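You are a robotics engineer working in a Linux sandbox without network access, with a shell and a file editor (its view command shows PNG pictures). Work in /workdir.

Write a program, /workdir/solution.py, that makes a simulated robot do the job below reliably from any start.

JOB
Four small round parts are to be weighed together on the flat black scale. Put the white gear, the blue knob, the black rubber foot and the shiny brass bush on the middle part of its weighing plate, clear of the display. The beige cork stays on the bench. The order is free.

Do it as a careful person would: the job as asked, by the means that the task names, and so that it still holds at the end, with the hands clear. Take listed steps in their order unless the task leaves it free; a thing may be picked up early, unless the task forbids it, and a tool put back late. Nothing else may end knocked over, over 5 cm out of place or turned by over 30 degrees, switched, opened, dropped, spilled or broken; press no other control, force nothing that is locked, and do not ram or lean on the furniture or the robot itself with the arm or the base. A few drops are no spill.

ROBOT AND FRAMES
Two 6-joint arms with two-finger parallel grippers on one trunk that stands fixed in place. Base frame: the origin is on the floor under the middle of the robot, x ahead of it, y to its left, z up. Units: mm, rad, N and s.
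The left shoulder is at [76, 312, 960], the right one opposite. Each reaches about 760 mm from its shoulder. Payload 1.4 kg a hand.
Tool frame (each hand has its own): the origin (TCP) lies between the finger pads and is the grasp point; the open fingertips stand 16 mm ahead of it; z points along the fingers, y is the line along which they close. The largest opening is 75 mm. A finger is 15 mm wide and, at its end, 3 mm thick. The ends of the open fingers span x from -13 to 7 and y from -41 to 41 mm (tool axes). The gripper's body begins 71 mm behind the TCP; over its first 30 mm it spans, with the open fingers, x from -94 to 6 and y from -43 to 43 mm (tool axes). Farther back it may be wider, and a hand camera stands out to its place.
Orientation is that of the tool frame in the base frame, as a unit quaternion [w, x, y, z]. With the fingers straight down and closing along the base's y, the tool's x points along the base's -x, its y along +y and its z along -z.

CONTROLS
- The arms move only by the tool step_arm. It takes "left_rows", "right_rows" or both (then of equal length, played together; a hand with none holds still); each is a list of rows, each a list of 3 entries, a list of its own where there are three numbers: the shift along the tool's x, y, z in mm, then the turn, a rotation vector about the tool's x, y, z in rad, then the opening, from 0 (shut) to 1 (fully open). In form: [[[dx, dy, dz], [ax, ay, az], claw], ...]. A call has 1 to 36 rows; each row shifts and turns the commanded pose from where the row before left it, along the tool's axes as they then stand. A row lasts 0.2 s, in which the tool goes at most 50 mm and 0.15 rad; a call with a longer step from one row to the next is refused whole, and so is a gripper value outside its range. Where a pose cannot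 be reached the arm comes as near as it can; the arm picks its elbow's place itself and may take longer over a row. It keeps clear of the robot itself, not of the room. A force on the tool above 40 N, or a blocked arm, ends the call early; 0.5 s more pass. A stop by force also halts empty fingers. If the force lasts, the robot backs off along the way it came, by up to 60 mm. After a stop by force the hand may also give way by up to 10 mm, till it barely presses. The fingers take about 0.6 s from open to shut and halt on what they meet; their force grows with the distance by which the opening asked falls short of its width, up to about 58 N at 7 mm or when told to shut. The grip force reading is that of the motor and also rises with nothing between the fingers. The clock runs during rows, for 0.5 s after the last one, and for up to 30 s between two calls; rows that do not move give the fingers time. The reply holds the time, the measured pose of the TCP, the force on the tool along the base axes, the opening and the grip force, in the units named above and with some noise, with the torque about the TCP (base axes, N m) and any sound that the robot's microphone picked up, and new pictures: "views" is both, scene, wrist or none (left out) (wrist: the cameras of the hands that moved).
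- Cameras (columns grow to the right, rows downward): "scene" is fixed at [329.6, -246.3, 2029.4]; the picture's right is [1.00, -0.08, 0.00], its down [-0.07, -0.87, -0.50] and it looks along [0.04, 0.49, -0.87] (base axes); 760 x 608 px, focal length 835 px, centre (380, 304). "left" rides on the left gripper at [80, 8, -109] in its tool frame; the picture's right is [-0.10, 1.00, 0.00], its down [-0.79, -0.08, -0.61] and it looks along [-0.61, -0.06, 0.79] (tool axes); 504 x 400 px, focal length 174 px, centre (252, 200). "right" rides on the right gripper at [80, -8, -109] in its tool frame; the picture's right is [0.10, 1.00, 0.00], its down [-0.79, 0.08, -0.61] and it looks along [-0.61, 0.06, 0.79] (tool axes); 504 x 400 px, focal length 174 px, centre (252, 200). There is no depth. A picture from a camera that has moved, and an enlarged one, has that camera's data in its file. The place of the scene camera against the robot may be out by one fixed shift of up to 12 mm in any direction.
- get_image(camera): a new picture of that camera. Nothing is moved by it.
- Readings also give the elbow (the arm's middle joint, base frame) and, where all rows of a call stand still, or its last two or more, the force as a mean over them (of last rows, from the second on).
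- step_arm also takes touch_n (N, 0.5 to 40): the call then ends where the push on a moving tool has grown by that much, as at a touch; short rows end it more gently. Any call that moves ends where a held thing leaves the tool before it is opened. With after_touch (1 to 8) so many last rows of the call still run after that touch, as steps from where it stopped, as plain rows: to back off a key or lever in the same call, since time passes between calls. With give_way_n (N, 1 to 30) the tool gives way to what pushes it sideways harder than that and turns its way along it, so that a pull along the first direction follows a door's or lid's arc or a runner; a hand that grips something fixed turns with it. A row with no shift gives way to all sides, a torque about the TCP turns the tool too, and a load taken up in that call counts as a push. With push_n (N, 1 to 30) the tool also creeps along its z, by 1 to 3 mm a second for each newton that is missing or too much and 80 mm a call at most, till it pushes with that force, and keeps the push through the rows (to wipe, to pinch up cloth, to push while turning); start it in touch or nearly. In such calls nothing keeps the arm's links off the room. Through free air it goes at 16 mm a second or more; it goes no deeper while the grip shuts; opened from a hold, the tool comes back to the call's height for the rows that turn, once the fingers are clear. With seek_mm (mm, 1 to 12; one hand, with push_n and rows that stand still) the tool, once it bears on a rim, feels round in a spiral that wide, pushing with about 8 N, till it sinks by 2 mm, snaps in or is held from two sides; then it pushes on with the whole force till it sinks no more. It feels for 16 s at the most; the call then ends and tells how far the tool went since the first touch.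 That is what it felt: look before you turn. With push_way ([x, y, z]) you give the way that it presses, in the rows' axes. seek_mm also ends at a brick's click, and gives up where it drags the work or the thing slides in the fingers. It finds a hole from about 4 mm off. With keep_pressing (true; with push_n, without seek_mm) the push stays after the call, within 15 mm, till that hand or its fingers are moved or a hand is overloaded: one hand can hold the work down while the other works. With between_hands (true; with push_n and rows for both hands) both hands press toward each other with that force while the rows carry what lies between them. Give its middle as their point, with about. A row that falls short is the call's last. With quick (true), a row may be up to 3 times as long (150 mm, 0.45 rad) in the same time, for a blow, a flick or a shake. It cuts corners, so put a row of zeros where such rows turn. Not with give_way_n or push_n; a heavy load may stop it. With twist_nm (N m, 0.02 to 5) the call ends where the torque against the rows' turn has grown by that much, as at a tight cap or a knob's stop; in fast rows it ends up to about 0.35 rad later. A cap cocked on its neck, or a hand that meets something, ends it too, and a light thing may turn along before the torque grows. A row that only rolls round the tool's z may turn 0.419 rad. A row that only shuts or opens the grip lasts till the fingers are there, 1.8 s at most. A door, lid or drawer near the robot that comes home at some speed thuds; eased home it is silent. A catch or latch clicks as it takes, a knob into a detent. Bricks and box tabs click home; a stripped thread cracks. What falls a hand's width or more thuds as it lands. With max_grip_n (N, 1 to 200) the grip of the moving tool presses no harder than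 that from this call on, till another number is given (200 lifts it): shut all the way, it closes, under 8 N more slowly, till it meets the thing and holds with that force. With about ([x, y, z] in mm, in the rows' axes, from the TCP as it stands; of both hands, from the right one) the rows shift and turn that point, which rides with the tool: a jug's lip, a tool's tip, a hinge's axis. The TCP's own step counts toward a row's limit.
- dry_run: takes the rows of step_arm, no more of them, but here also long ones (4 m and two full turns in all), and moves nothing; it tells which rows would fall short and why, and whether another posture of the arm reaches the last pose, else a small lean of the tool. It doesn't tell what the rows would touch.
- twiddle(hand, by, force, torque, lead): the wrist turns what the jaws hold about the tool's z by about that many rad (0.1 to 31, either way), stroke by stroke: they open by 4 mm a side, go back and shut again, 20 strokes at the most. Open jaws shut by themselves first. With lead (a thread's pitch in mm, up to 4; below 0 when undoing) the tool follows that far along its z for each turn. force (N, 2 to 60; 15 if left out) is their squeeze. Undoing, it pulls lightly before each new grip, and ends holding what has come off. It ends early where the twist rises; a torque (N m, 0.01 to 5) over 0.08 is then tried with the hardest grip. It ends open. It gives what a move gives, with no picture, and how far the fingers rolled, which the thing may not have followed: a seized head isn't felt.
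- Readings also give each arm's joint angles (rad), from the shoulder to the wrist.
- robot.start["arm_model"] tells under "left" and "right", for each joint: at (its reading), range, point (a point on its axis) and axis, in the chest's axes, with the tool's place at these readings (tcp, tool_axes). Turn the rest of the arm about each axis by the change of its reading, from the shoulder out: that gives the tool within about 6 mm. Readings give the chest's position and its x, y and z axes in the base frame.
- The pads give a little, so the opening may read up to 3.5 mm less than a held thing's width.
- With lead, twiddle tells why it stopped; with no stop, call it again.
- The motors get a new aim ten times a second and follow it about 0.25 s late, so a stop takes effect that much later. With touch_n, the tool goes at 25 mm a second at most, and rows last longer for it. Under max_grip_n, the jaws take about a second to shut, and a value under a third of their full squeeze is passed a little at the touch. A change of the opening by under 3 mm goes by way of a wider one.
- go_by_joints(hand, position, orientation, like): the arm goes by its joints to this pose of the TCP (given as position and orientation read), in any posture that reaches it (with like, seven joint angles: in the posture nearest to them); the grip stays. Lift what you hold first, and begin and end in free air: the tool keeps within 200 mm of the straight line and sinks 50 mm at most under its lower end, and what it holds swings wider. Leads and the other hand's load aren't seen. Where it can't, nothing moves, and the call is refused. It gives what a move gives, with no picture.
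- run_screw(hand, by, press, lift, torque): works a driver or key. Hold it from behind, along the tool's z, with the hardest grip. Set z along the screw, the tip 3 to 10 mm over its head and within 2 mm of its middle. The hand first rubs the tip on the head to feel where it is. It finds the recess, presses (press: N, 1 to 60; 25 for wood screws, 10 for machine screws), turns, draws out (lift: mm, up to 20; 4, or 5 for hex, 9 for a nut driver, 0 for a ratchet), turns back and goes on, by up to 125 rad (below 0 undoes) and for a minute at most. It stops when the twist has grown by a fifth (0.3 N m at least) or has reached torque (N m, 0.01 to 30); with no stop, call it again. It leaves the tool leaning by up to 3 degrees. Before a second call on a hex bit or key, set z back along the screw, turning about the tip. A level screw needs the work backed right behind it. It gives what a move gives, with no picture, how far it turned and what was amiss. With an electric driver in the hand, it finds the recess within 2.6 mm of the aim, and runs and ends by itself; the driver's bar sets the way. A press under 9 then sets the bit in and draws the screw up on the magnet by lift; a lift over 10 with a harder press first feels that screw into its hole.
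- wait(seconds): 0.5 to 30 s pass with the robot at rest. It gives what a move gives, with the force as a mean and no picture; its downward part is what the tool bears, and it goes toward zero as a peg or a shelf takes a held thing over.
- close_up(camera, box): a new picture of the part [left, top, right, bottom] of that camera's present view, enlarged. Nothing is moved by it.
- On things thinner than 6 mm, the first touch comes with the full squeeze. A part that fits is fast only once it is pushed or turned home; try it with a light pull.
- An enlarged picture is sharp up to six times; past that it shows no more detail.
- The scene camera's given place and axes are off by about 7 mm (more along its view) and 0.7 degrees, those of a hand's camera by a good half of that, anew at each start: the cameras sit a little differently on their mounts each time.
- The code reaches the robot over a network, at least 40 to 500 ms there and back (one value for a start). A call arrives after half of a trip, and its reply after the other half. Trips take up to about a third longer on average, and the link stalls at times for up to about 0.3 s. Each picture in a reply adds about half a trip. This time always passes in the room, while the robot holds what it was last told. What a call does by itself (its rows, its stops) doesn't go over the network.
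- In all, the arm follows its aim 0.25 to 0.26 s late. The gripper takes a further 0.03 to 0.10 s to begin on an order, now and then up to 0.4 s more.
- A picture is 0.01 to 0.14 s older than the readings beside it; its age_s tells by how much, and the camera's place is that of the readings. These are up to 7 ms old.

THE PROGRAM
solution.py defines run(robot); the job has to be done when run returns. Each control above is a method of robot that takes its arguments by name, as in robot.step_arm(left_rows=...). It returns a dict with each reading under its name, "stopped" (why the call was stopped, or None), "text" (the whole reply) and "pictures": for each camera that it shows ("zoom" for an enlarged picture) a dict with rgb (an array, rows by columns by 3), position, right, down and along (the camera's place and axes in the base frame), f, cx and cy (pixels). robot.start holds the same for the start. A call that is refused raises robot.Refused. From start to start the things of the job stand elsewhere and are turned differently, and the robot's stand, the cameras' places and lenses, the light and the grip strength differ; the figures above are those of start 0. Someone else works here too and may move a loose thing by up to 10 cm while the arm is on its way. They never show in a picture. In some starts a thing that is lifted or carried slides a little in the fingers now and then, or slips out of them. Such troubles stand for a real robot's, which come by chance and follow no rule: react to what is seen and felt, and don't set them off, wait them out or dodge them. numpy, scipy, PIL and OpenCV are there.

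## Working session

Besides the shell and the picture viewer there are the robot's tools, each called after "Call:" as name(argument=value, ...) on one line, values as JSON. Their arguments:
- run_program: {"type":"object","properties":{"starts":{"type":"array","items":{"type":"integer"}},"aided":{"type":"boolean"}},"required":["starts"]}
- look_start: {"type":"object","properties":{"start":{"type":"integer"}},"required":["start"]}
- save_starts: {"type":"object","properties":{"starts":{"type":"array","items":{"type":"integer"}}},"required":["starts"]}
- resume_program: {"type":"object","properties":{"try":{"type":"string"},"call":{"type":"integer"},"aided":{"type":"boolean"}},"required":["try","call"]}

Start 0 reads:
time_s: 0.0
left_position: [246.1, 466.5, 1032.5]
left_orientation: [0.019, 0.0, 1.0, 0.006]
left_force: [0.5, -0.4, -0.4]
left_ft_torque: [-0.02, -0.03, 0.01]
left_width: 75.2
left_grasp_force: 0.1
left_joint angles: [-0.635, 0.028, 0.0, 1.581, 1.494, 1.559, -0.634]
left_elbow: [80.9, 316.7, 1223.5]
right_position: [238.0, -461.3, 1034.5]
right_orientation: [0.004, 0.003, 1.0, 0.0]
right_force: [0.5, 0.4, -0.4]
right_ft_torque: [0.01, -0.03, -0.02]
right_width: 74.6
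right_grasp_force: 0.0
right_joint angles: [-0.632, 0.023, 0.0, 1.583, 1.529, 1.566, -0.627]
right_elbow: [81.9, -313.9, 1224.6]
chest position: [-0.1, -0.0, 960.0]
chest axes: [[1.0, 0.0, 0.0], [0.0, 1.0, 0.0], [0.0, 0.0, 1.0]]
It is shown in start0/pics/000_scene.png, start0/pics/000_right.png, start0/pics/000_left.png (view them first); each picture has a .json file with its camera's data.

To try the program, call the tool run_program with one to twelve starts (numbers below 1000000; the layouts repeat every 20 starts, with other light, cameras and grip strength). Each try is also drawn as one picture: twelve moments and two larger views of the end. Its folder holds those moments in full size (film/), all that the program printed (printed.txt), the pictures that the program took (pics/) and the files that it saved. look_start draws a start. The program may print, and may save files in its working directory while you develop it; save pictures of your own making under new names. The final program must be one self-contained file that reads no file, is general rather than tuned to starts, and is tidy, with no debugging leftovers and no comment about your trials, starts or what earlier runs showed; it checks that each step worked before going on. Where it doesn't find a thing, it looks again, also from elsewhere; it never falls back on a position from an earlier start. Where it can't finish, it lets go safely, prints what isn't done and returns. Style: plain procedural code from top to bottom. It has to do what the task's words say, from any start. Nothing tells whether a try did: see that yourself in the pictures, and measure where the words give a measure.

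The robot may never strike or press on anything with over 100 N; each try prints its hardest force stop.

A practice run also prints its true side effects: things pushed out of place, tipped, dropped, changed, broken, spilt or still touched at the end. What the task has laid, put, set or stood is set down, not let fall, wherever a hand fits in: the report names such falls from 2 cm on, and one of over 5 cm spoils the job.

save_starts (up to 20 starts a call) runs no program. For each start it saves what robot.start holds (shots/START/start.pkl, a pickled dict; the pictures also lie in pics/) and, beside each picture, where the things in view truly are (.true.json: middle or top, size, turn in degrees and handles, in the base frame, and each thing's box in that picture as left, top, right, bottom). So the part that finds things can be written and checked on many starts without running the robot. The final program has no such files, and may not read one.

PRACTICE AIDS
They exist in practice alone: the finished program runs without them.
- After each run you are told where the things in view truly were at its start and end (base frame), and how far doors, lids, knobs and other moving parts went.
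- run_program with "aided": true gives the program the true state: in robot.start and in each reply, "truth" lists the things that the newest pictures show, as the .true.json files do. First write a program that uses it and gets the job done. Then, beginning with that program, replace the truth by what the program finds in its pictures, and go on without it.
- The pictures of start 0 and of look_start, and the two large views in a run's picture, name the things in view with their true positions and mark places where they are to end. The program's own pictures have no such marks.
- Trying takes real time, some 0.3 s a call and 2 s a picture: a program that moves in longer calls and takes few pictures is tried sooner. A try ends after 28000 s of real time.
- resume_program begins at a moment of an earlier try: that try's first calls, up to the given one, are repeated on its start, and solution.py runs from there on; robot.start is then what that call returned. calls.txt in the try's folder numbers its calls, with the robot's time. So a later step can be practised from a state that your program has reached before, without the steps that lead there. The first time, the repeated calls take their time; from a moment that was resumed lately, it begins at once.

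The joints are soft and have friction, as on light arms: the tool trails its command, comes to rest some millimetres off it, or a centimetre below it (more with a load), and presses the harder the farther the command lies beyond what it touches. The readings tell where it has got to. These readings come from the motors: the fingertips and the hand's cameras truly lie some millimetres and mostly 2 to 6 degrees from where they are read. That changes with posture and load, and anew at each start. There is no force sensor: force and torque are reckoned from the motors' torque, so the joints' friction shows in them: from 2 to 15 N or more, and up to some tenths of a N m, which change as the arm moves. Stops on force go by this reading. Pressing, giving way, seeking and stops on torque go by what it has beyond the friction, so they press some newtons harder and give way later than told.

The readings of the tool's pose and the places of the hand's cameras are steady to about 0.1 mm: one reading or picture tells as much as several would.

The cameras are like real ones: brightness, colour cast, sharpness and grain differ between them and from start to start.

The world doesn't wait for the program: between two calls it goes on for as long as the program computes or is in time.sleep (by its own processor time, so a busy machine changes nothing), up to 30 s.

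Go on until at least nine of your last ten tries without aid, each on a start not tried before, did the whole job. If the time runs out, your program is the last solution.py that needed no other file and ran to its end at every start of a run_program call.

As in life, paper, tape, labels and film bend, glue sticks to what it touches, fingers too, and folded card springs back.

```bash
cd /workdir; ls -laR . | head -50; cat start0/pics/*.json; nproc; python3 -c "import cv2, scipy, numpy; print(cv2.__version__, scipy.__version__, numpy.__version__)"
```

```text
.:
total 16
drwxr-xr-x  4 agent agent 4096 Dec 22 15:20 .
drwxr-xr-x 22 root  root  4096 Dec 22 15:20 ..
drwxr-xr-x  2 agent agent 4096 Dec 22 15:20 pics
drwxr-xr-x  3 agent agent 4096 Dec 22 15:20 start0

./pics:
total 8
drwxr-xr-x 2 agent agent 4096 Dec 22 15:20 .
drwxr-xr-x 4 agent agent 4096 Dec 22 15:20 ..

./start0:
total 12
drwxr-xr-x 3 agent agent 4096 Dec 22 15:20 .
drwxr-xr-x 4 agent agent 4096 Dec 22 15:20 ..
drwxr-xr-x 2 agent agent 4096 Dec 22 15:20 pics

./start0/pics:
total 1084
drwxr-xr-x 2 agent agent   4096 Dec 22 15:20 .
drwxr-xr-x 3 agent agent   4096 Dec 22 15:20 ..
-rw-r--r-- 1 agent agent    197 Jan  1  1970 000_left.json
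-rw-r--r-- 1 agent agent 259335 Jan  1  1970 000_left.png
-rw-r--r-- 1 agent agent    198 Jan  1  1970 000_right.json
-rw-r--r-- 1 agent agent 273793 Jan  1  1970 000_right.png
-rw-r--r-- 1 agent agent    196 Jan  1  1970 000_scene.json
-rw-r--r-- 1 agent agent 549145 Jan  1  1970 000_scene.png
{"position": [160.9, 473.0, 1139.3], "right": [0.0972, 0.9952, 0.0156], "down": [0.7629, -0.0846, 0.6409], "along": [0.6391, -0.0504, -0.7674], "f": 174.3, "cx": 252.0, "cy": 200.0, "age_s": 0.111}{"position": [157.0, -468.6, 1142.8], "right": [-0.0914, 0.9958, -0.0015], "down": [0.7829, 0.0728, 0.6178], "along": [0.6154, 0.0553, -0.7863], "f": 174.3, "cx": 252.0, "cy": 200.0, "age_s": 0.103}{"position": [329.6, -246.3, 2029.4], "right": [0.9964, -0.0847, 0.0], "down": [-0.0736, -0.8652, -0.4961], "along": [0.042, 0.4943, -0.8683], "f": 835.2, "cx": 380.0, "cy": 304.0, "age_s": 0.113}2
4.12.0 1.16.1 2.3.5
```

View /workdir/start0/pics/000_scene.png

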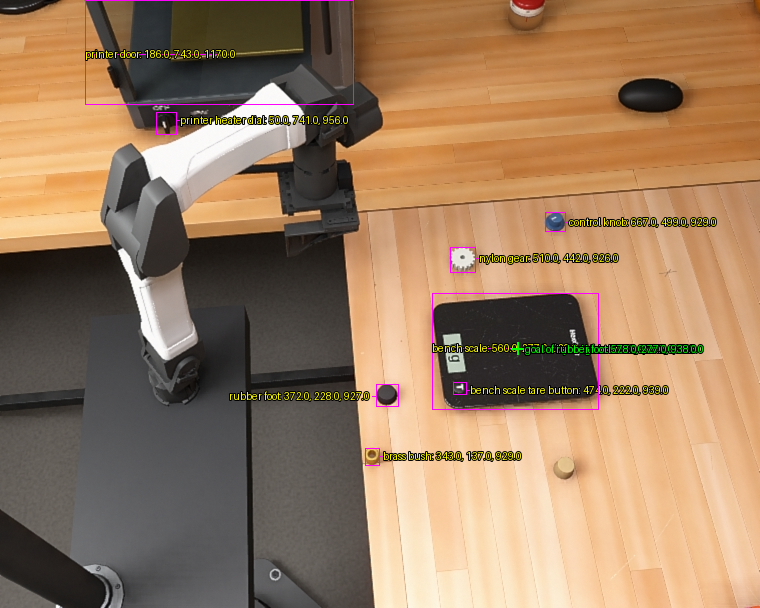

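View /workdir/start0/pics/000_right.png

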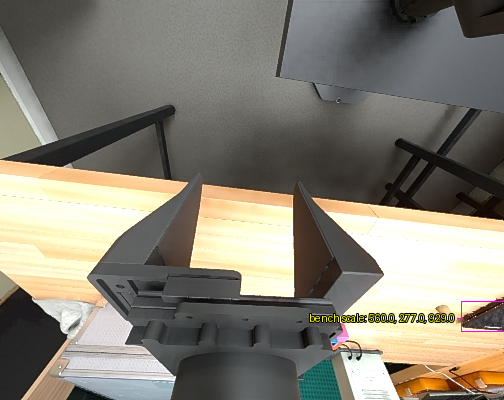

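View /workdir/start0/pics/000_left.png

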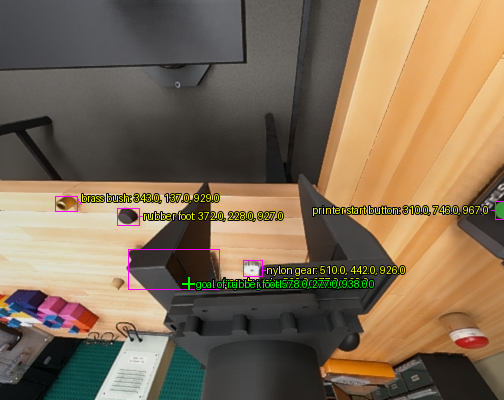

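Call:
save_starts(starts=[0,1,2,3,4,5,6,7,8,9,10,11,12,13,14,15,16,17,18,19])

```text
shots/0: start.pkl, pics/000_scene.true.json, pics/000_right.true.json, pics/000_left.true.json
shots/1: start.pkl, pics/000_scene.true.json, pics/000_right.true.json, pics/000_left.true.json
shots/2: start.pkl, pics/000_scene.true.json, pics/000_right.true.json, pics/000_left.true.json
shots/3: start.pkl, pics/000_scene.true.json, pics/000_right.true.json, pics/000_left.true.json
shots/4: start.pkl, pics/000_scene.true.json, pics/000_right.true.json, pics/000_left.true.json
shots/5: start.pkl, pics/000_scene.true.json, pics/000_right.true.json, pics/000_left.true.json
shots/6: start.pkl, pics/000_scene.true.json, pics/000_right.true.json, pics/000_left.true.json
shots/7: start.pkl, pics/000_scene.true.json, pics/000_right.true.json, pics/000_left.true.json
shots/8: start.pkl, pics/000_scene.true.json, pics/000_right.true.json, pics/000_left.true.json
shots/9: start.pkl, pics/000_scene.true.json, pics/000_right.true.json, pics/000_left.true.json
shots/10: start.pkl, pics/000_scene.true.json, pics/000_right.true.json, pics/000_left.true.json
shots/11: start.pkl, pics/000_scene.true.json, pics/000_right.true.json, pics/000_left.true.json
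shots/12: start.pkl, pics/000_scene.true.json, pics/000_right.true.json, pics/000_left.true.json
shots/13: start.pkl, pics/000_scene.true.json, pics/000_right.true.json, pics/000_left.true.json
shots/14: start.pkl, pics/000_scene.true.json, pics/000_right.true.json, pics/000_left.true.json
shots/15: start.pkl, pics/000_scene.true.json, pics/000_right.true.json, pics/000_left.true.json
shots/16: start.pkl, pics/000_scene.true.json, pics/000_right.true.json, pics/000_left.true.json
shots/17: start.pkl, pics/000_scene.true.json, pics/000_right.true.json, pics/000_left.true.json
shots/18: start.pkl, pics/000_scene.true.json, pics/000_right.true.json, pics/000_left.true.json
shots/19: start.pkl, pics/000_scene.true.json, pics/000_right.true.json, pics/000_left.true.json
```

```bash
cd /workdir; ls shots/0 shots/0/pics; cat shots/0/pics/000_scene.true.json; echo; python3 -c "
import pickle
s=pickle.load(open('shots/0/start.pkl','rb'))
for k,v in s.items():
    if k=='pictures':
        for c,p in v.items(): print(c,{a:(b if a!='rgb' else (b.shape,b.dtype)) for a,b in p.items()})
    else: print(k,repr(v))
"
```

```text
shots/0:
pics
start.pkl

shots/0/pics:
000_left.json
000_left.png
000_left.true.json
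000_right.json
000_right.png
000_right.true.json
000_scene.json
000_scene.png
000_scene.true.json
{"time_s": 0.0, "things": [{"name": "nylon gear", "centre": [510.0, 442.0, 926.0], "size": [31.0, 31.0, 12.0], "yaw": 119.0, "tilt": 0, "foot_top_z": [920.0, 932.0], "box": [450, 247, 475, 272]}, {"name": "bench scale pan", "top": [578.0, 277.0, 938.0], "size": [146.0, 140.0], "yaw": -90.0}, {"name": "brass bush", "centre": [343.0, 137.0, 929.0], "size": [18.0, 18.0, 18.0], "yaw": 43.0, "tilt": 0, "foot_top_z": [920.0, 938.0], "box": [365, 448, 379, 465]}, {"name": "control knob", "centre": [667.0, 499.0, 929.0], "size": [32.0, 32.0, 18.0], "yaw": -158.0, "tilt": 0, "foot_top_z": [920.0, 938.0], "box": [545, 212, 565, 231]}, {"name": "rubber foot", "centre": [372.0, 228.0, 927.0], "size": [31.0, 31.0, 14.0], "yaw": 135.0, "tilt": 0, "foot_top_z": [920.0, 934.0], "box": [376, 384, 398, 406]}, {"name": "printer start button", "centre": [310.0, 746.0, 967.0], "handles": [[310.0, 742.0, 967.0]], "moves": "slides", "axis": [0.0, 1.0, 0.0], "now": -0.0, "shut_open": [0.0, 3.0]}, {"name": "printer door", "centre": [186.0, 743.0, 1170.0], "handles": [[330.0, 708.0, 1170.0]], "moves": "turns", "axis": [0.0, 0.0, -1.0], "pivot": [-8.0, 744.0, 1120.0], "now": 0.0, "shut_open": [0.0, 115.0], "box": [85, 0, 353, 104]}, {"name": "bench scale tare button", "centre": [474.0, 222.0, 939.0], "handles": [[474.0, 222.0, 941.0]], "moves": "slides", "axis": [0.0, 0.0, -1.0], "now": -0.0, "shut_open": [0.0, 2.0], "box": [453, 382, 466, 394]}, {"name": "printer heater dial", "centre": [50.0, 741.0, 956.0], "handles": [[50.0, 733.0, 956.0]], "moves": "turns", "axis": [0.0, 1.0, 0.0], "pivot": [50.0, 749.0, 956.0], "now": 0.0, "shut_open": [0.0, 90.0], "box": [156, 112, 176, 134]}, {"name": "bench scale",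 "centre": [560.0, 277.0, 929.0], "size": [170.0, 220.0, 18.0], "yaw": -90.0, "tilt": 0, "foot_top_z": [920.0, 938.0], "box": [432, 293, 598, 409]}]}
stopped None
text 'time_s: 0.0\nleft_position: [246.1, 466.5, 1032.5]\nleft_orientation: [0.019, 0.0, 1.0, 0.006]\nleft_force: [0.5, -0.4, -0.4]\nleft_ft_torque: [-0.02, -0.03, 0.01]\nleft_width: 75.2\nleft_grasp_force: 0.1\nleft_joint angles: [-0.635, 0.028, 0.0, 1.581, 1.494, 1.559, -0.634]\nleft_elbow: [80.9, 316.7, 1223.5]\nright_position: [238.0, -461.3, 1034.5]\nright_orientation: [0.004, 0.003, 1.0, 0.0]\nright_force: [0.5, 0.4, -0.4]\nright_ft_torque: [0.01, -0.03, -0.02]\nright_width: 74.6\nright_grasp_force: 0.0\nright_joint angles: [-0.632, 0.023, 0.0, 1.583, 1.529, 1.566, -0.627]\nright_elbow: [81.9, -313.9, 1224.6]\nchest position: [-0.1, -0.0, 960.0]\nchest axes: [[1.0, 0.0, 0.0], [0.0, 1.0, 0.0], [0.0, 0.0, 1.0]]'
time_s 0.0
left_position [246.1, 466.5, 1032.5]
left_orientation [0.019, 0.0, 1.0, 0.006]
left_force [0.5, -0.4, -0.4]
left_ft_torque [-0.02, -0.03, 0.01]
left_width 75.2
left_grasp_force 0.1
left_joint angles [-0.635, 0.028, 0.0, 1.581, 1.494, 1.559, -0.634]
left_elbow [80.9, 316.7, 1223.5]
right_position [238.0, -461.3, 1034.5]
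right_orientation [0.004, 0.003, 1.0, 0.0]
right_force [0.5, 0.4, -0.4]
right_ft_torque [0.01, -0.03, -0.02]
right_width 74.6
right_grasp_force 0.0
right_joint angles [-0.632, 0.023, 0.0, 1.583, 1.529, 1.566, -0.627]
right_elbow [81.9, -313.9, 1224.6]
chest position [-0.1, -0.0, 960.0]
chest axes [[1.0, 0.0, 0.0], [0.0, 1.0, 0.0], [0.0, 0.0, 1.0]]
scene {'position': array([ 329.6, -246.3, 2029.4]), 'right': array([ 0.9964, -0.0847,  0.    ]), 'down': array([-0.0736, -0.8652, -0.4961]), 'along': array([ 0.042 ,  0.4943, -0.8683]), 'f': 835.2, 'cx': 380.0, 'cy': 304.0, 'age_s': 0.113, 'rgb': ((608, 760, 3), dtype('uint8'))}
right {'position': array([ 157. , -468.6, 1142.8]), 'right': array([-0.0914,  0.9958, -0.0015]), 'down': array([0.7829, 0.0728, 0.6178]), 'along': array([ 0.6154,  0.0553, -0.7863]), 'f': 174.3, 'cx': 252.0, 'cy': 200.0, 'age_s': 0.103, 'rgb': ((400, 504, 3), dtype('uint8'))}
left {'position': array([ 160.9,  473. , 1139.3]), 'right': array([0.0972, 0.9952, 0.0156]), 'down': array([ 0.7629, -0.0846,  0.6409]), 'along': array([ 0.6391, -0.0504, -0.7674]), 'f': 174.3, 'cx': 252.0, 'cy': 200.0, 'age_s': 0.111, 'rgb': ((400, 504, 3), dtype('uint8'))}
arm_model {'left': {'at': [-0.6346, 0.0281, 0.0, 1.58109, 1.49365, 1.55788, -0.63408], 'range': [[-2.58309, 3.01942], [-1.53589, 2.05949], [0.0, 0.0], [0.03491, 3.05433], [-1.53589, 1.53589], [0.03491, 3.10669], [-2.05949, 2.05949]], 'point': [[60.0, 300.0, -40.9], [76.1, 311.8, 0.0], [76.1, 311.8, 0.0], [82.1, 316.2, 263.9], [281.1, 462.7, 314.4], [315.2, 487.9, 242.0], [284.8, 464.9, 205.2]], 'axis': [[0.0, 0.0, -1.0], [-0.5928, 0.8053, 0.0], [0.0, 0.0, 0.0], [-0.5928, 0.8053, 0.0], [-0.5928, 0.8053, 0.0], [0.8047, 0.5924, 0.0386], [-0.0388, -0.0125, 0.9992]], 'slides': [False, False, False, False, False, False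, False], 'tcp': [245.9, 466.5, 72.6], 'tool_axes': [[-0.9993, 0.0001, -0.0388], [-0.0004, 0.9999, 0.0125], [0.0388, 0.0125, -0.9992]]}, 'right': {'at': [-0.63163, 0.02304, 0.0, 1.58336, 1.52908, 1.56608, -0.62588], 'range': [[-2.58309, 3.01942], [-1.53589, 2.05949], [0.0, 0.0], [0.03491, 3.05433], [-1.53589, 1.53589], [0.03491, 3.10669], [-2.05949, 2.05949]], 'point': [[60.0, -300.0, -40.9], [76.2, -311.8, 0.0], [76.2, -311.8, 0.0], [81.0, -315.4, 263.9], [280.4, -461.2, 315.2], [312.6, -484.8, 241.4], [281.0, -461.5, 205.9]], 'axis': [[0.0, 0.0, 1.0], [0.5904, 0.8071, 0.0], [0.0, 0.0, 0.0], [0.5904, 0.8071, 0.0], [0.5904, 0.8071, 0.0], [-0.8071, 0.5904, -0.0061], [0.0077, 0.0001, -1.0]], 'slides': [False, False, False, False, False, False, False], 'tcp': [238.0, -461.2, 74.5], 'tool_axes': [[-1.0, 0.0058, -0.0077], [0.0058, 1.0, 0.0002], [0.0077, 0.0001, -1.0]]}}
```

```bash
cd /workdir; mkdir -p dev; python3 -c "
import pickle, json, numpy as np, cv2
ims=[]
for i in range(20):
    s=pickle.load(open(f'shots/{i}/start.pkl','rb'))
    t=json.load(open(f'shots/{i}/pics/000_scene.true.json'))
    p=s['pictures']['scene']
    print(i,'cam',p['position'],p['along'],p['f'],'L',s['left_position'],'R',s['right_position'], s['chest position'])
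    for th in t['things']:
        if 'printer' in th['name']: continue
        print('    ',th['name'],th.get('centre',th.get('top')),th.get('size'),th.get('yaw'),th.get('foot_top_z'))
    im=p['rgb'].copy()
    cv2.putText(im,str(i),(10,30),0,1,(0,255,0),2)
    ims.append(im)
for k in range(5):
    a=ims[4*k:4*k+4]
    m=np.vstack([np.hstack(a[:2]),np.hstack(a[2:])])
    cv2.imwrite(f'dev/m{k}.png',m[:,:,::-1])
"
```

```text
0 cam [ 329.6 -246.3 2029.4] [ 0.042   0.4943 -0.8683] 835.2 L [246.1, 466.5, 1032.5] R [238.0, -461.3, 1034.5] [-0.1, -0.0, 960.0]
     nylon gear [510.0, 442.0, 926.0] [31.0, 31.0, 12.0] 119.0 [920.0, 932.0]
     bench scale pan [578.0, 277.0, 938.0] [146.0, 140.0] -90.0 None
     brass bush [343.0, 137.0, 929.0] [18.0, 18.0, 18.0] 43.0 [920.0, 938.0]
     control knob [667.0, 499.0, 929.0] [32.0, 32.0, 18.0] -158.0 [920.0, 938.0]
     rubber foot [372.0, 228.0, 927.0] [31.0, 31.0, 14.0] 135.0 [920.0, 934.0]
     bench scale tare button [474.0, 222.0, 939.0] None None None
     bench scale [560.0, 277.0, 929.0] [170.0, 220.0, 18.0] -90.0 [920.0, 938.0]
1 cam [ 452.6 -268.7 1908.6] [-0.0873  0.3265 -0.9411] 835.2 L [306.3, 297.9, 1032.6] R [236.7, -462.6, 1033.8] [-0.1, 0.2, 960.0]
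     nylon gear [395.0, 205.0, 926.0] [31.0, 31.0, 12.0] -90.0 [920.0, 932.0]
     bench scale pan [578.0, -18.0, 938.0] [146.0, 140.0] -90.0 None
     brass bush [429.0, -183.0, 929.0] [18.0, 18.0, 18.0] 174.0 [920.0, 938.0]
     control knob [613.0, 119.0, 929.0] [32.0, 32.0, 18.0] -153.0 [920.0, 938.0]
     rubber foot [492.0, 149.0, 927.0] [31.0, 31.0, 14.0] 23.0 [920.0, 934.0]
     bench scale tare button [474.0, -73.0, 939.0] None None None
     bench scale [560.0, -18.0, 929.0] [170.0, 220.0, 18.0] -90.0 [920.0, 938.0]
2 cam [ 617.6 -196.8 1966.4] [-0.1137  0.2656 -0.9574] 835.2 L [306.1, 300.2, 1033.2] R [236.9, -462.9, 1034.4] [0.2, 0.1, 960.0]
     nylon gear [492.0, 127.0, 926.0] [31.0, 31.0, 12.0] -8.0 [920.0, 932.0]
     bench scale pan [578.0, -7.0, 938.0] [146.0, 140.0] -90.0 None
     brass bush [343.0, -165.0, 929.0] [18.0, 18.0, 18.0] 135.0 [920.0, 938.0]
     control knob [768.0, 194.0, 929.0] [32.0, 32.0, 18.0] 73.0 [920.0, 938.0]
     rubber foot [384.0, 138.0, 927.0] [31.0, 31.0, 14.0] 16.0 [920.0, 934.0]
     bench scale tare button [474.0, -62.0, 939.0] None None None
     bench scale [560.0, -7.0, 929.0] [170.0, 220.0, 18.0] -90.0 [920.0, 938.0]
3 cam [ 334.5 -169.2 1981.4] [ 0.0868  0.4379 -0.8948] 835.2 L [306.2, 300.0, 1032.7] R [238.2, -461.3, 1034.0] [-0.1, -0.2, 960.0]
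     nylon gear [577.0, 406.0, 926.0] [31.0, 31.0, 12.0] 113.0 [920.0, 932.0]
     bench scale pan [578.0, 175.0, 938.0] [146.0, 140.0] -90.0 None
     brass bush [422.0, 175.0, 929.0] [18.0, 18.0, 18.0] -39.0 [920.0, 938.0]
     control knob [660.0, 336.0, 929.0] [32.0, 32.0, 18.0] -96.0 [920.0, 938.0]
     rubber foot [415.0, 282.0, 927.0] [31.0, 31.0, 14.0] 98.0 [920.0, 934.0]
     bench scale tare button [474.0, 120.0, 939.0] None None None
     bench scale [560.0, 175.0, 929.0] [170.0, 220.0, 18.0] -90.0 [920.0, 938.0]
     cork stopper [600.0, -5.0, 931.0] [28.0, 28.0, 22.0] -90.0 [920.0, 942.0]
4 cam [ 485.7   60.6 2072.1] [-0.1484 -0.0127 -0.9889] 651.8 L [160.1, 542.1, 1033.4] R [237.1, -462.9, 1034.8] [0.2, -0.0, 960.1]
     nylon gear [402.0, 457.0, 926.0] [31.0, 31.0, 12.0] 1.0 [920.0, 932.0]
     bench scale pan [609.0, 230.0, 938.0] [146.0, 140.0] -90.0 None
     brass bush [375.0, 102.0, 929.0] [18.0, 18.0, 18.0] 145.0 [920.0, 938.0]
     control knob [634.0, 387.0, 929.0] [32.0, 32.0, 18.0] -78.0 [920.0, 938.0]
     rubber foot [568.0, 369.0, 927.0] [31.0, 31.0, 14.0] -93.0 [920.0, 934.0]
     build plate [180.0, 951.0, 1018.0] None None None
5 cam [ 419.  228. 2075.] [ 0.0657 -0.1414 -0.9878] 716.9 L [159.9, 541.3, 1032.3] R [236.7, -460.0, 1034.2] [0.1, 0.1, 959.9]
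     nylon gear [561.0, 431.0, 926.0] [31.0, 31.0, 12.0] -30.0 [920.0, 932.0]
     bench scale pan [578.0, 284.0, 938.0] [146.0, 140.0] -90.0 None
     brass bush [366.0, 122.0, 929.0] [18.0, 18.0, 18.0] 153.0 [920.0, 938.0]
     control knob [713.0, 432.0, 929.0] [32.0, 32.0, 18.0] -63.0 [920.0, 938.0]
     rubber foot [511.0, 423.0, 927.0] [31.0, 31.0, 14.0] 91.0 [920.0, 934.0]
     build plate [180.0, 951.0, 1018.0] None None None
6 cam [ 549.4   46.1 2037.3] [-0.1968  0.1548 -0.9681] 835.2 L [164.0, 541.1, 1033.0] R [236.8, -461.9, 1034.3] [0.0, -0.1, 959.9]
     nylon gear [526.0, 377.0, 926.0] [31.0, 31.0, 12.0] -169.0 [920.0, 932.0]
     bench scale pan [530.0, 130.0, 938.0] [146.0, 140.0] -90.0 None
     brass bush [348.0, 139.0, 929.0] [18.0, 18.0, 18.0] -6.0 [920.0, 938.0]
     control knob [590.0, 333.0, 929.0] [32.0, 32.0, 18.0] -129.0 [920.0, 938.0]
     rubber foot [396.0, 284.0, 927.0] [31.0, 31.0, 14.0] 95.0 [920.0, 934.0]
     build plate [180.0, 851.0, 1018.0] None None None
7 cam [ 327.2  -89.8 1964.5] [ 0.1011  0.2728 -0.9567] 835.2 L [305.9, 297.8, 1032.3] R [239.0, -465.6, 1034.8] [0.1, 0.0, 960.1]
     nylon gear [410.0, 244.0, 926.0] [31.0, 31.0, 12.0] -121.0 [920.0, 932.0]
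     bench scale pan [578.0, 8.0, 938.0] [146.0, 140.0] -90.0 None
     brass bush [376.0, 110.0, 929.0] [18.0, 18.0, 18.0] -72.0 [920.0, 938.0]
     control knob [650.0, 272.0, 929.0] [32.0, 32.0, 18.0] -59.0 [920.0, 938.0]
     rubber foot [452.0, 139.0, 927.0] [31.0, 31.0, 14.0] -1.0 [920.0, 934.0]
     bench scale tare button [474.0, -47.0, 939.0] None None None
     bench scale [560.0, 8.0, 929.0] [170.0, 220.0, 18.0] -90.0 [920.0, 938.0]
8 cam [ 540.6  -27.8 1936. ] [-0.1031 -0.0118 -0.9946] 739.8 L [306.5, 298.5, 1032.0] R [238.3, -462.0, 1034.4] [0.1, 0.2, 960.1]
     nylon gear [526.0, 256.0, 926.0] [31.0, 31.0, 12.0] -103.0 [920.0, 932.0]
     bench scale pan [578.0, -50.0, 938.0] [146.0, 140.0] -90.0 None
     brass bush [513.0, -162.0, 929.0] [18.0, 18.0, 18.0] -81.0 [920.0, 938.0]
     control knob [636.0, 269.0, 929.0] [32.0, 32.0, 18.0] 178.0 [920.0, 938.0]
     rubber foot [519.0, 126.0, 927.0] [31.0, 31.0, 14.0] -26.0 [920.0, 934.0]
     bench scale tare button [474.0, -105.0, 939.0] None None None
     cork stopper [600.0, -230.0, 931.0] [28.0, 28.0, 22.0] -90.0 [920.0, 942.0]
     bench scale [560.0, -50.0, 929.0] [170.0, 220.0, 18.0] -90.0 [920.0, 938.0]
9 cam [ 759.9 -169.4 1897.5] [-0.3273  0.2465 -0.9122] 746.6 L [305.2, 301.1, 1032.9] R [234.8, -461.1, 1034.0] [0.0, 0.1, 960.1]
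     nylon gear [513.0, 208.0, 926.0] [31.0, 31.0, 12.0] -80.0 [920.0, 932.0]
     bench scale pan [578.0, -15.0, 938.0] [146.0, 140.0] -90.0 None
     brass bush [451.0, -156.0, 929.0] [18.0, 18.0, 18.0] -7.0 [920.0, 938.0]
     control knob [725.0, 229.0, 929.0] [32.0, 32.0, 18.0] 100.0 [920.0, 938.0]
     rubber foot [412.0, 24.0, 927.0] [31.0, 31.0, 14.0] 109.0 [920.0, 934.0]
     bench scale tare button [474.0, -70.0, 939.0] None None None
     bench scale [560.0, -15.0, 929.0] [170.0, 220.0, 18.0] -90.0 [920.0, 938.0]
10 cam [ 687.4   79.8 1948.4] [-0.2005  0.1262 -0.9715] 835.2 L [306.4, 297.4, 1031.4] R [244.0, -466.2, 1033.8] [0.0, -0.0, 960.0]
     nylon gear [382.0, 384.0, 926.0] [31.0, 31.0, 12.0] -129.0 [920.0, 932.0]
     bench scale pan [578.0, 209.0, 938.0] [146.0, 140.0] -90.0 None
     brass bush [379.0, 136.0, 929.0] [18.0, 18.0, 18.0] -111.0 [920.0, 938.0]
     control knob [624.0, 362.0, 929.0] [32.0, 32.0, 18.0] -40.0 [920.0, 938.0]
     rubber foot [348.0, 300.0, 927.0] [31.0, 31.0, 14.0] 15.0 [920.0, 934.0]
     bench scale tare button [474.0, 154.0, 939.0] None None None
     bench scale [560.0, 209.0, 929.0] [170.0, 220.0, 18.0] -90.0 [920.0, 938.0]
     cork stopper [600.0, 29.0, 931.0] [28.0, 28.0, 22.0] -90.0 [920.0, 942.0]
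11 cam [ 610.   106.3 1887.6] [-0.2414 -0.0779 -0.9673] 645.4 L [311.3, 300.5, 1032.6] R [236.6, -462.4, 1034.4] [-0.2, 0.2, 960.1]
     nylon gear [424.0, 186.0, 926.0] [31.0, 31.0, 12.0] -132.0 [920.0, 932.0]
     bench scale pan [578.0, -23.0, 938.0] [146.0, 140.0] -90.0 None
     brass bush [449.0, -165.0, 929.0] [18.0, 18.0, 18.0] 73.0 [920.0, 938.0]
     control knob [677.0, 144.0, 929.0] [32.0, 32.0, 18.0] -12.0 [920.0, 938.0]
     rubber foot [369.0, 106.0, 927.0] [31.0, 31.0, 14.0] -132.0 [920.0, 934.0]
     bench scale [560.0, -23.0, 929.0] [170.0, 220.0, 18.0] -90.0 [920.0, 938.0]
     bench scale tare button [474.0, -78.0, 939.0] None None None
12 cam [ 550.5 -179.3 2046.2] [-0.1458  0.3994 -0.9051] 835.2 L [159.7, 541.5, 1031.4] R [243.4, -466.5, 1034.0] [0.1, -0.1, 960.0]
     nylon gear [409.0, 452.0, 926.0] [31.0, 31.0, 12.0] 33.0 [920.0, 932.0]
     bench scale pan [578.0, 190.0, 938.0] [146.0, 140.0] -90.0 None
     brass bush [340.0, 129.0, 929.0] [18.0, 18.0, 18.0] 125.0 [920.0, 938.0]
     control knob [689.0, 494.0, 929.0] [32.0, 32.0, 18.0] 17.0 [920.0, 938.0]
     rubber foot [519.0, 331.0, 927.0] [31.0, 31.0, 14.0] 49.0 [920.0, 934.0]
13 cam [ 280.9  609.7 2069.6] [ 0.0963 -0.0937 -0.9909] 835.2 L [87.9, 553.6, 887.6] R [396.6, -303.0, 884.1] [-0.1, -0.1, 960.0]
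     nylon gear [292.0, 643.0, 926.0] [31.0, 31.0, 12.0] -37.0 [920.0, 932.0]
     bench scale pan [511.0, 589.0, 938.0] [146.0, 140.0] -45.0 None
     brass bush [432.0, 339.0, 929.0] [18.0, 18.0, 18.0] -53.0 [920.0, 938.0]
     control knob [426.0, 881.0, 929.0] [32.0, 32.0, 18.0] 91.0 [920.0, 938.0]
     rubber foot [296.0, 535.0, 927.0] [31.0, 31.0, 14.0] -149.0 [920.0, 934.0]
     bench scale tare button [477.0, 477.0, 939.0] None None None
     bench scale [499.0, 576.0, 929.0] [170.0, 220.0, 18.0] -45.0 [920.0, 938.0]
14 cam [ 543.6  297.  1893.3] [-0.0048 -0.2607 -0.9654] 720.4 L [303.1, 300.3, 886.7] R [306.0, -302.3, 884.4] [0.0, 0.1, 959.9]
     nylon gear [558.0, 303.0, 926.0] [31.0, 31.0, 12.0] 36.0 [920.0, 932.0]
     bench scale pan [678.0, -10.0, 938.0] [146.0, 140.0] -90.0 None
     brass bush [518.0, -100.0, 929.0] [18.0, 18.0, 18.0] 148.0 [920.0, 938.0]
     control knob [820.0, 299.0, 929.0] [32.0, 32.0, 18.0] 3.0 [920.0, 938.0]
     rubber foot [446.0, -19.0, 927.0] [31.0, 31.0, 14.0] 123.0 [920.0, 934.0]
     bench scale tare button [574.0, -65.0, 939.0] None None None
     cork stopper [700.0, -190.0, 931.0] [28.0, 28.0, 22.0] -90.0 [920.0, 942.0]
15 cam [ 769.5 -709.7 1567. ] [-0.4035  0.7475 -0.5276] 744.4 L [220.0, 509.5, 1034.7] R [237.2, -462.3, 1034.7] [0.0, -0.1, 959.9]
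     nylon gear [446.0, 337.0, 926.0] [31.0, 31.0, 12.0] -120.0 [920.0, 932.0]
     bench scale pan [578.0, -19.0, 938.0] [146.0, 140.0] -90.0 None
     brass bush [341.0, -153.0, 929.0] [18.0, 18.0, 18.0] -6.0 [920.0, 938.0]
     control knob [684.0, 288.0, 929.0] [32.0, 32.0, 18.0] -43.0 [920.0, 938.0]
     rubber foot [540.0, 140.0, 927.0] [31.0, 31.0, 14.0] 165.0 [920.0, 934.0]
     build plate [180.0, 851.0, 1018.0] None None None
     print head [180.0, 809.0, 1282.0] None None None
     filament spool [407.0, 870.0, 1184.0] [56.0, 192.0, 192.0] 0.0 [1088.0, 1280.0]
16 cam [ 734.6  -70.8 1978.9] [-0.2804  0.2694 -0.9213] 768.3 L [308.6, 299.0, 1033.2] R [238.2, -461.3, 1034.4] [-0.0, -0.1, 960.2]
     nylon gear [620.0, 431.0, 926.0] [31.0, 31.0, 12.0] -3.0 [920.0, 932.0]
     bench scale pan [613.0, 130.0, 938.0] [146.0, 140.0] -90.0 None
     brass bush [440.0, 39.0, 929.0] [18.0, 18.0, 18.0] 69.0 [920.0, 938.0]
     control knob [782.0, 322.0, 929.0] [32.0, 32.0, 18.0] 96.0 [920.0, 938.0]
     rubber foot [366.0, 338.0, 927.0] [31.0, 31.0, 14.0] -57.0 [920.0, 934.0]
     bench scale tare button [509.0, 75.0, 939.0] None None None
     bench scale [595.0, 130.0, 929.0] [170.0, 220.0, 18.0] -90.0 [920.0, 938.0]
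17 cam [ 573.1   50.3 1985.2] [-0.1637  0.1427 -0.9761] 748.7 L [184.0, 527.9, 980.8] R [306.2, -298.7, 884.7] [-0.0, 0.3, 960.1]
     nylon gear [494.0, 390.0, 926.0] [31.0, 31.0, 12.0] -77.0 [920.0, 932.0]
     bench scale pan [678.0, 163.0, 938.0] [146.0, 140.0] -90.0 None
     brass bush [467.0, 21.0, 929.0] [18.0, 18.0, 18.0] -126.0 [920.0, 938.0]
     control knob [706.0, 318.0, 929.0] [32.0, 32.0, 18.0] 130.0 [920.0, 938.0]
     rubber foot [604.0, 312.0, 927.0] [31.0, 31.0, 14.0] 28.0 [920.0, 934.0]
18 cam [ 557.8  -60.8 2029.5] [-0.1017  0.2293 -0.968 ] 835.2 L [309.4, 299.8, 1033.0] R [237.2, -463.4, 1034.8] [-0.1, -0.2, 960.0]
     nylon gear [385.0, 274.0, 926.0] [31.0, 31.0, 12.0] 159.0 [920.0, 932.0]
     bench scale pan [578.0, 153.0, 938.0] [146.0, 140.0] -90.0 None
     brass bush [396.0, 155.0, 929.0] [18.0, 18.0, 18.0] 147.0 [920.0, 938.0]
     control knob [629.0, 468.0, 929.0] [32.0, 32.0, 18.0] -1.0 [920.0, 938.0]
     rubber foot [394.0, 329.0, 927.0] [31.0, 31.0, 14.0] 35.0 [920.0, 934.0]
     bench scale tare button [474.0, 98.0, 939.0] None None None
     bench scale [560.0, 153.0, 929.0] [170.0, 220.0, 18.0] -90.0 [920.0, 938.0]
     cork stopper [600.0, -27.0, 931.0] [28.0, 28.0, 22.0] -90.0 [920.0, 942.0]
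19 cam [ 491.3 -130.1 1969.5] [-0.0634  0.2027 -0.9772] 692.4 L [309.7, 297.8, 1033.3] R [236.4, -462.7, 1034.4] [0.1, 0.0, 959.9]
     nylon gear [528.0, 281.0, 926.0] [31.0, 31.0, 12.0] 104.0 [920.0, 932.0]
     bench scale pan [578.0, -53.0, 938.0] [146.0, 140.0] -90.0 None
     brass bush [369.0, -94.0, 929.0] [18.0, 18.0, 18.0] -27.0 [920.0, 938.0]
     control knob [742.0, 234.0, 929.0] [32.0, 32.0, 18.0] -37.0 [920.0, 938.0]
     rubber foot [394.0, 181.0, 927.0] [31.0, 31.0, 14.0] 66.0 [920.0, 934.0]
     bench scale tare button [474.0, -108.0, 939.0] None None None
     bench scale [560.0, -53.0, 929.0] [170.0, 220.0, 18.0] -90.0 [920.0, 938.0]
     cork stopper [600.0, -233.0, 931.0] [28.0, 28.0, 22.0] -90.0 [920.0, 942.0]
```

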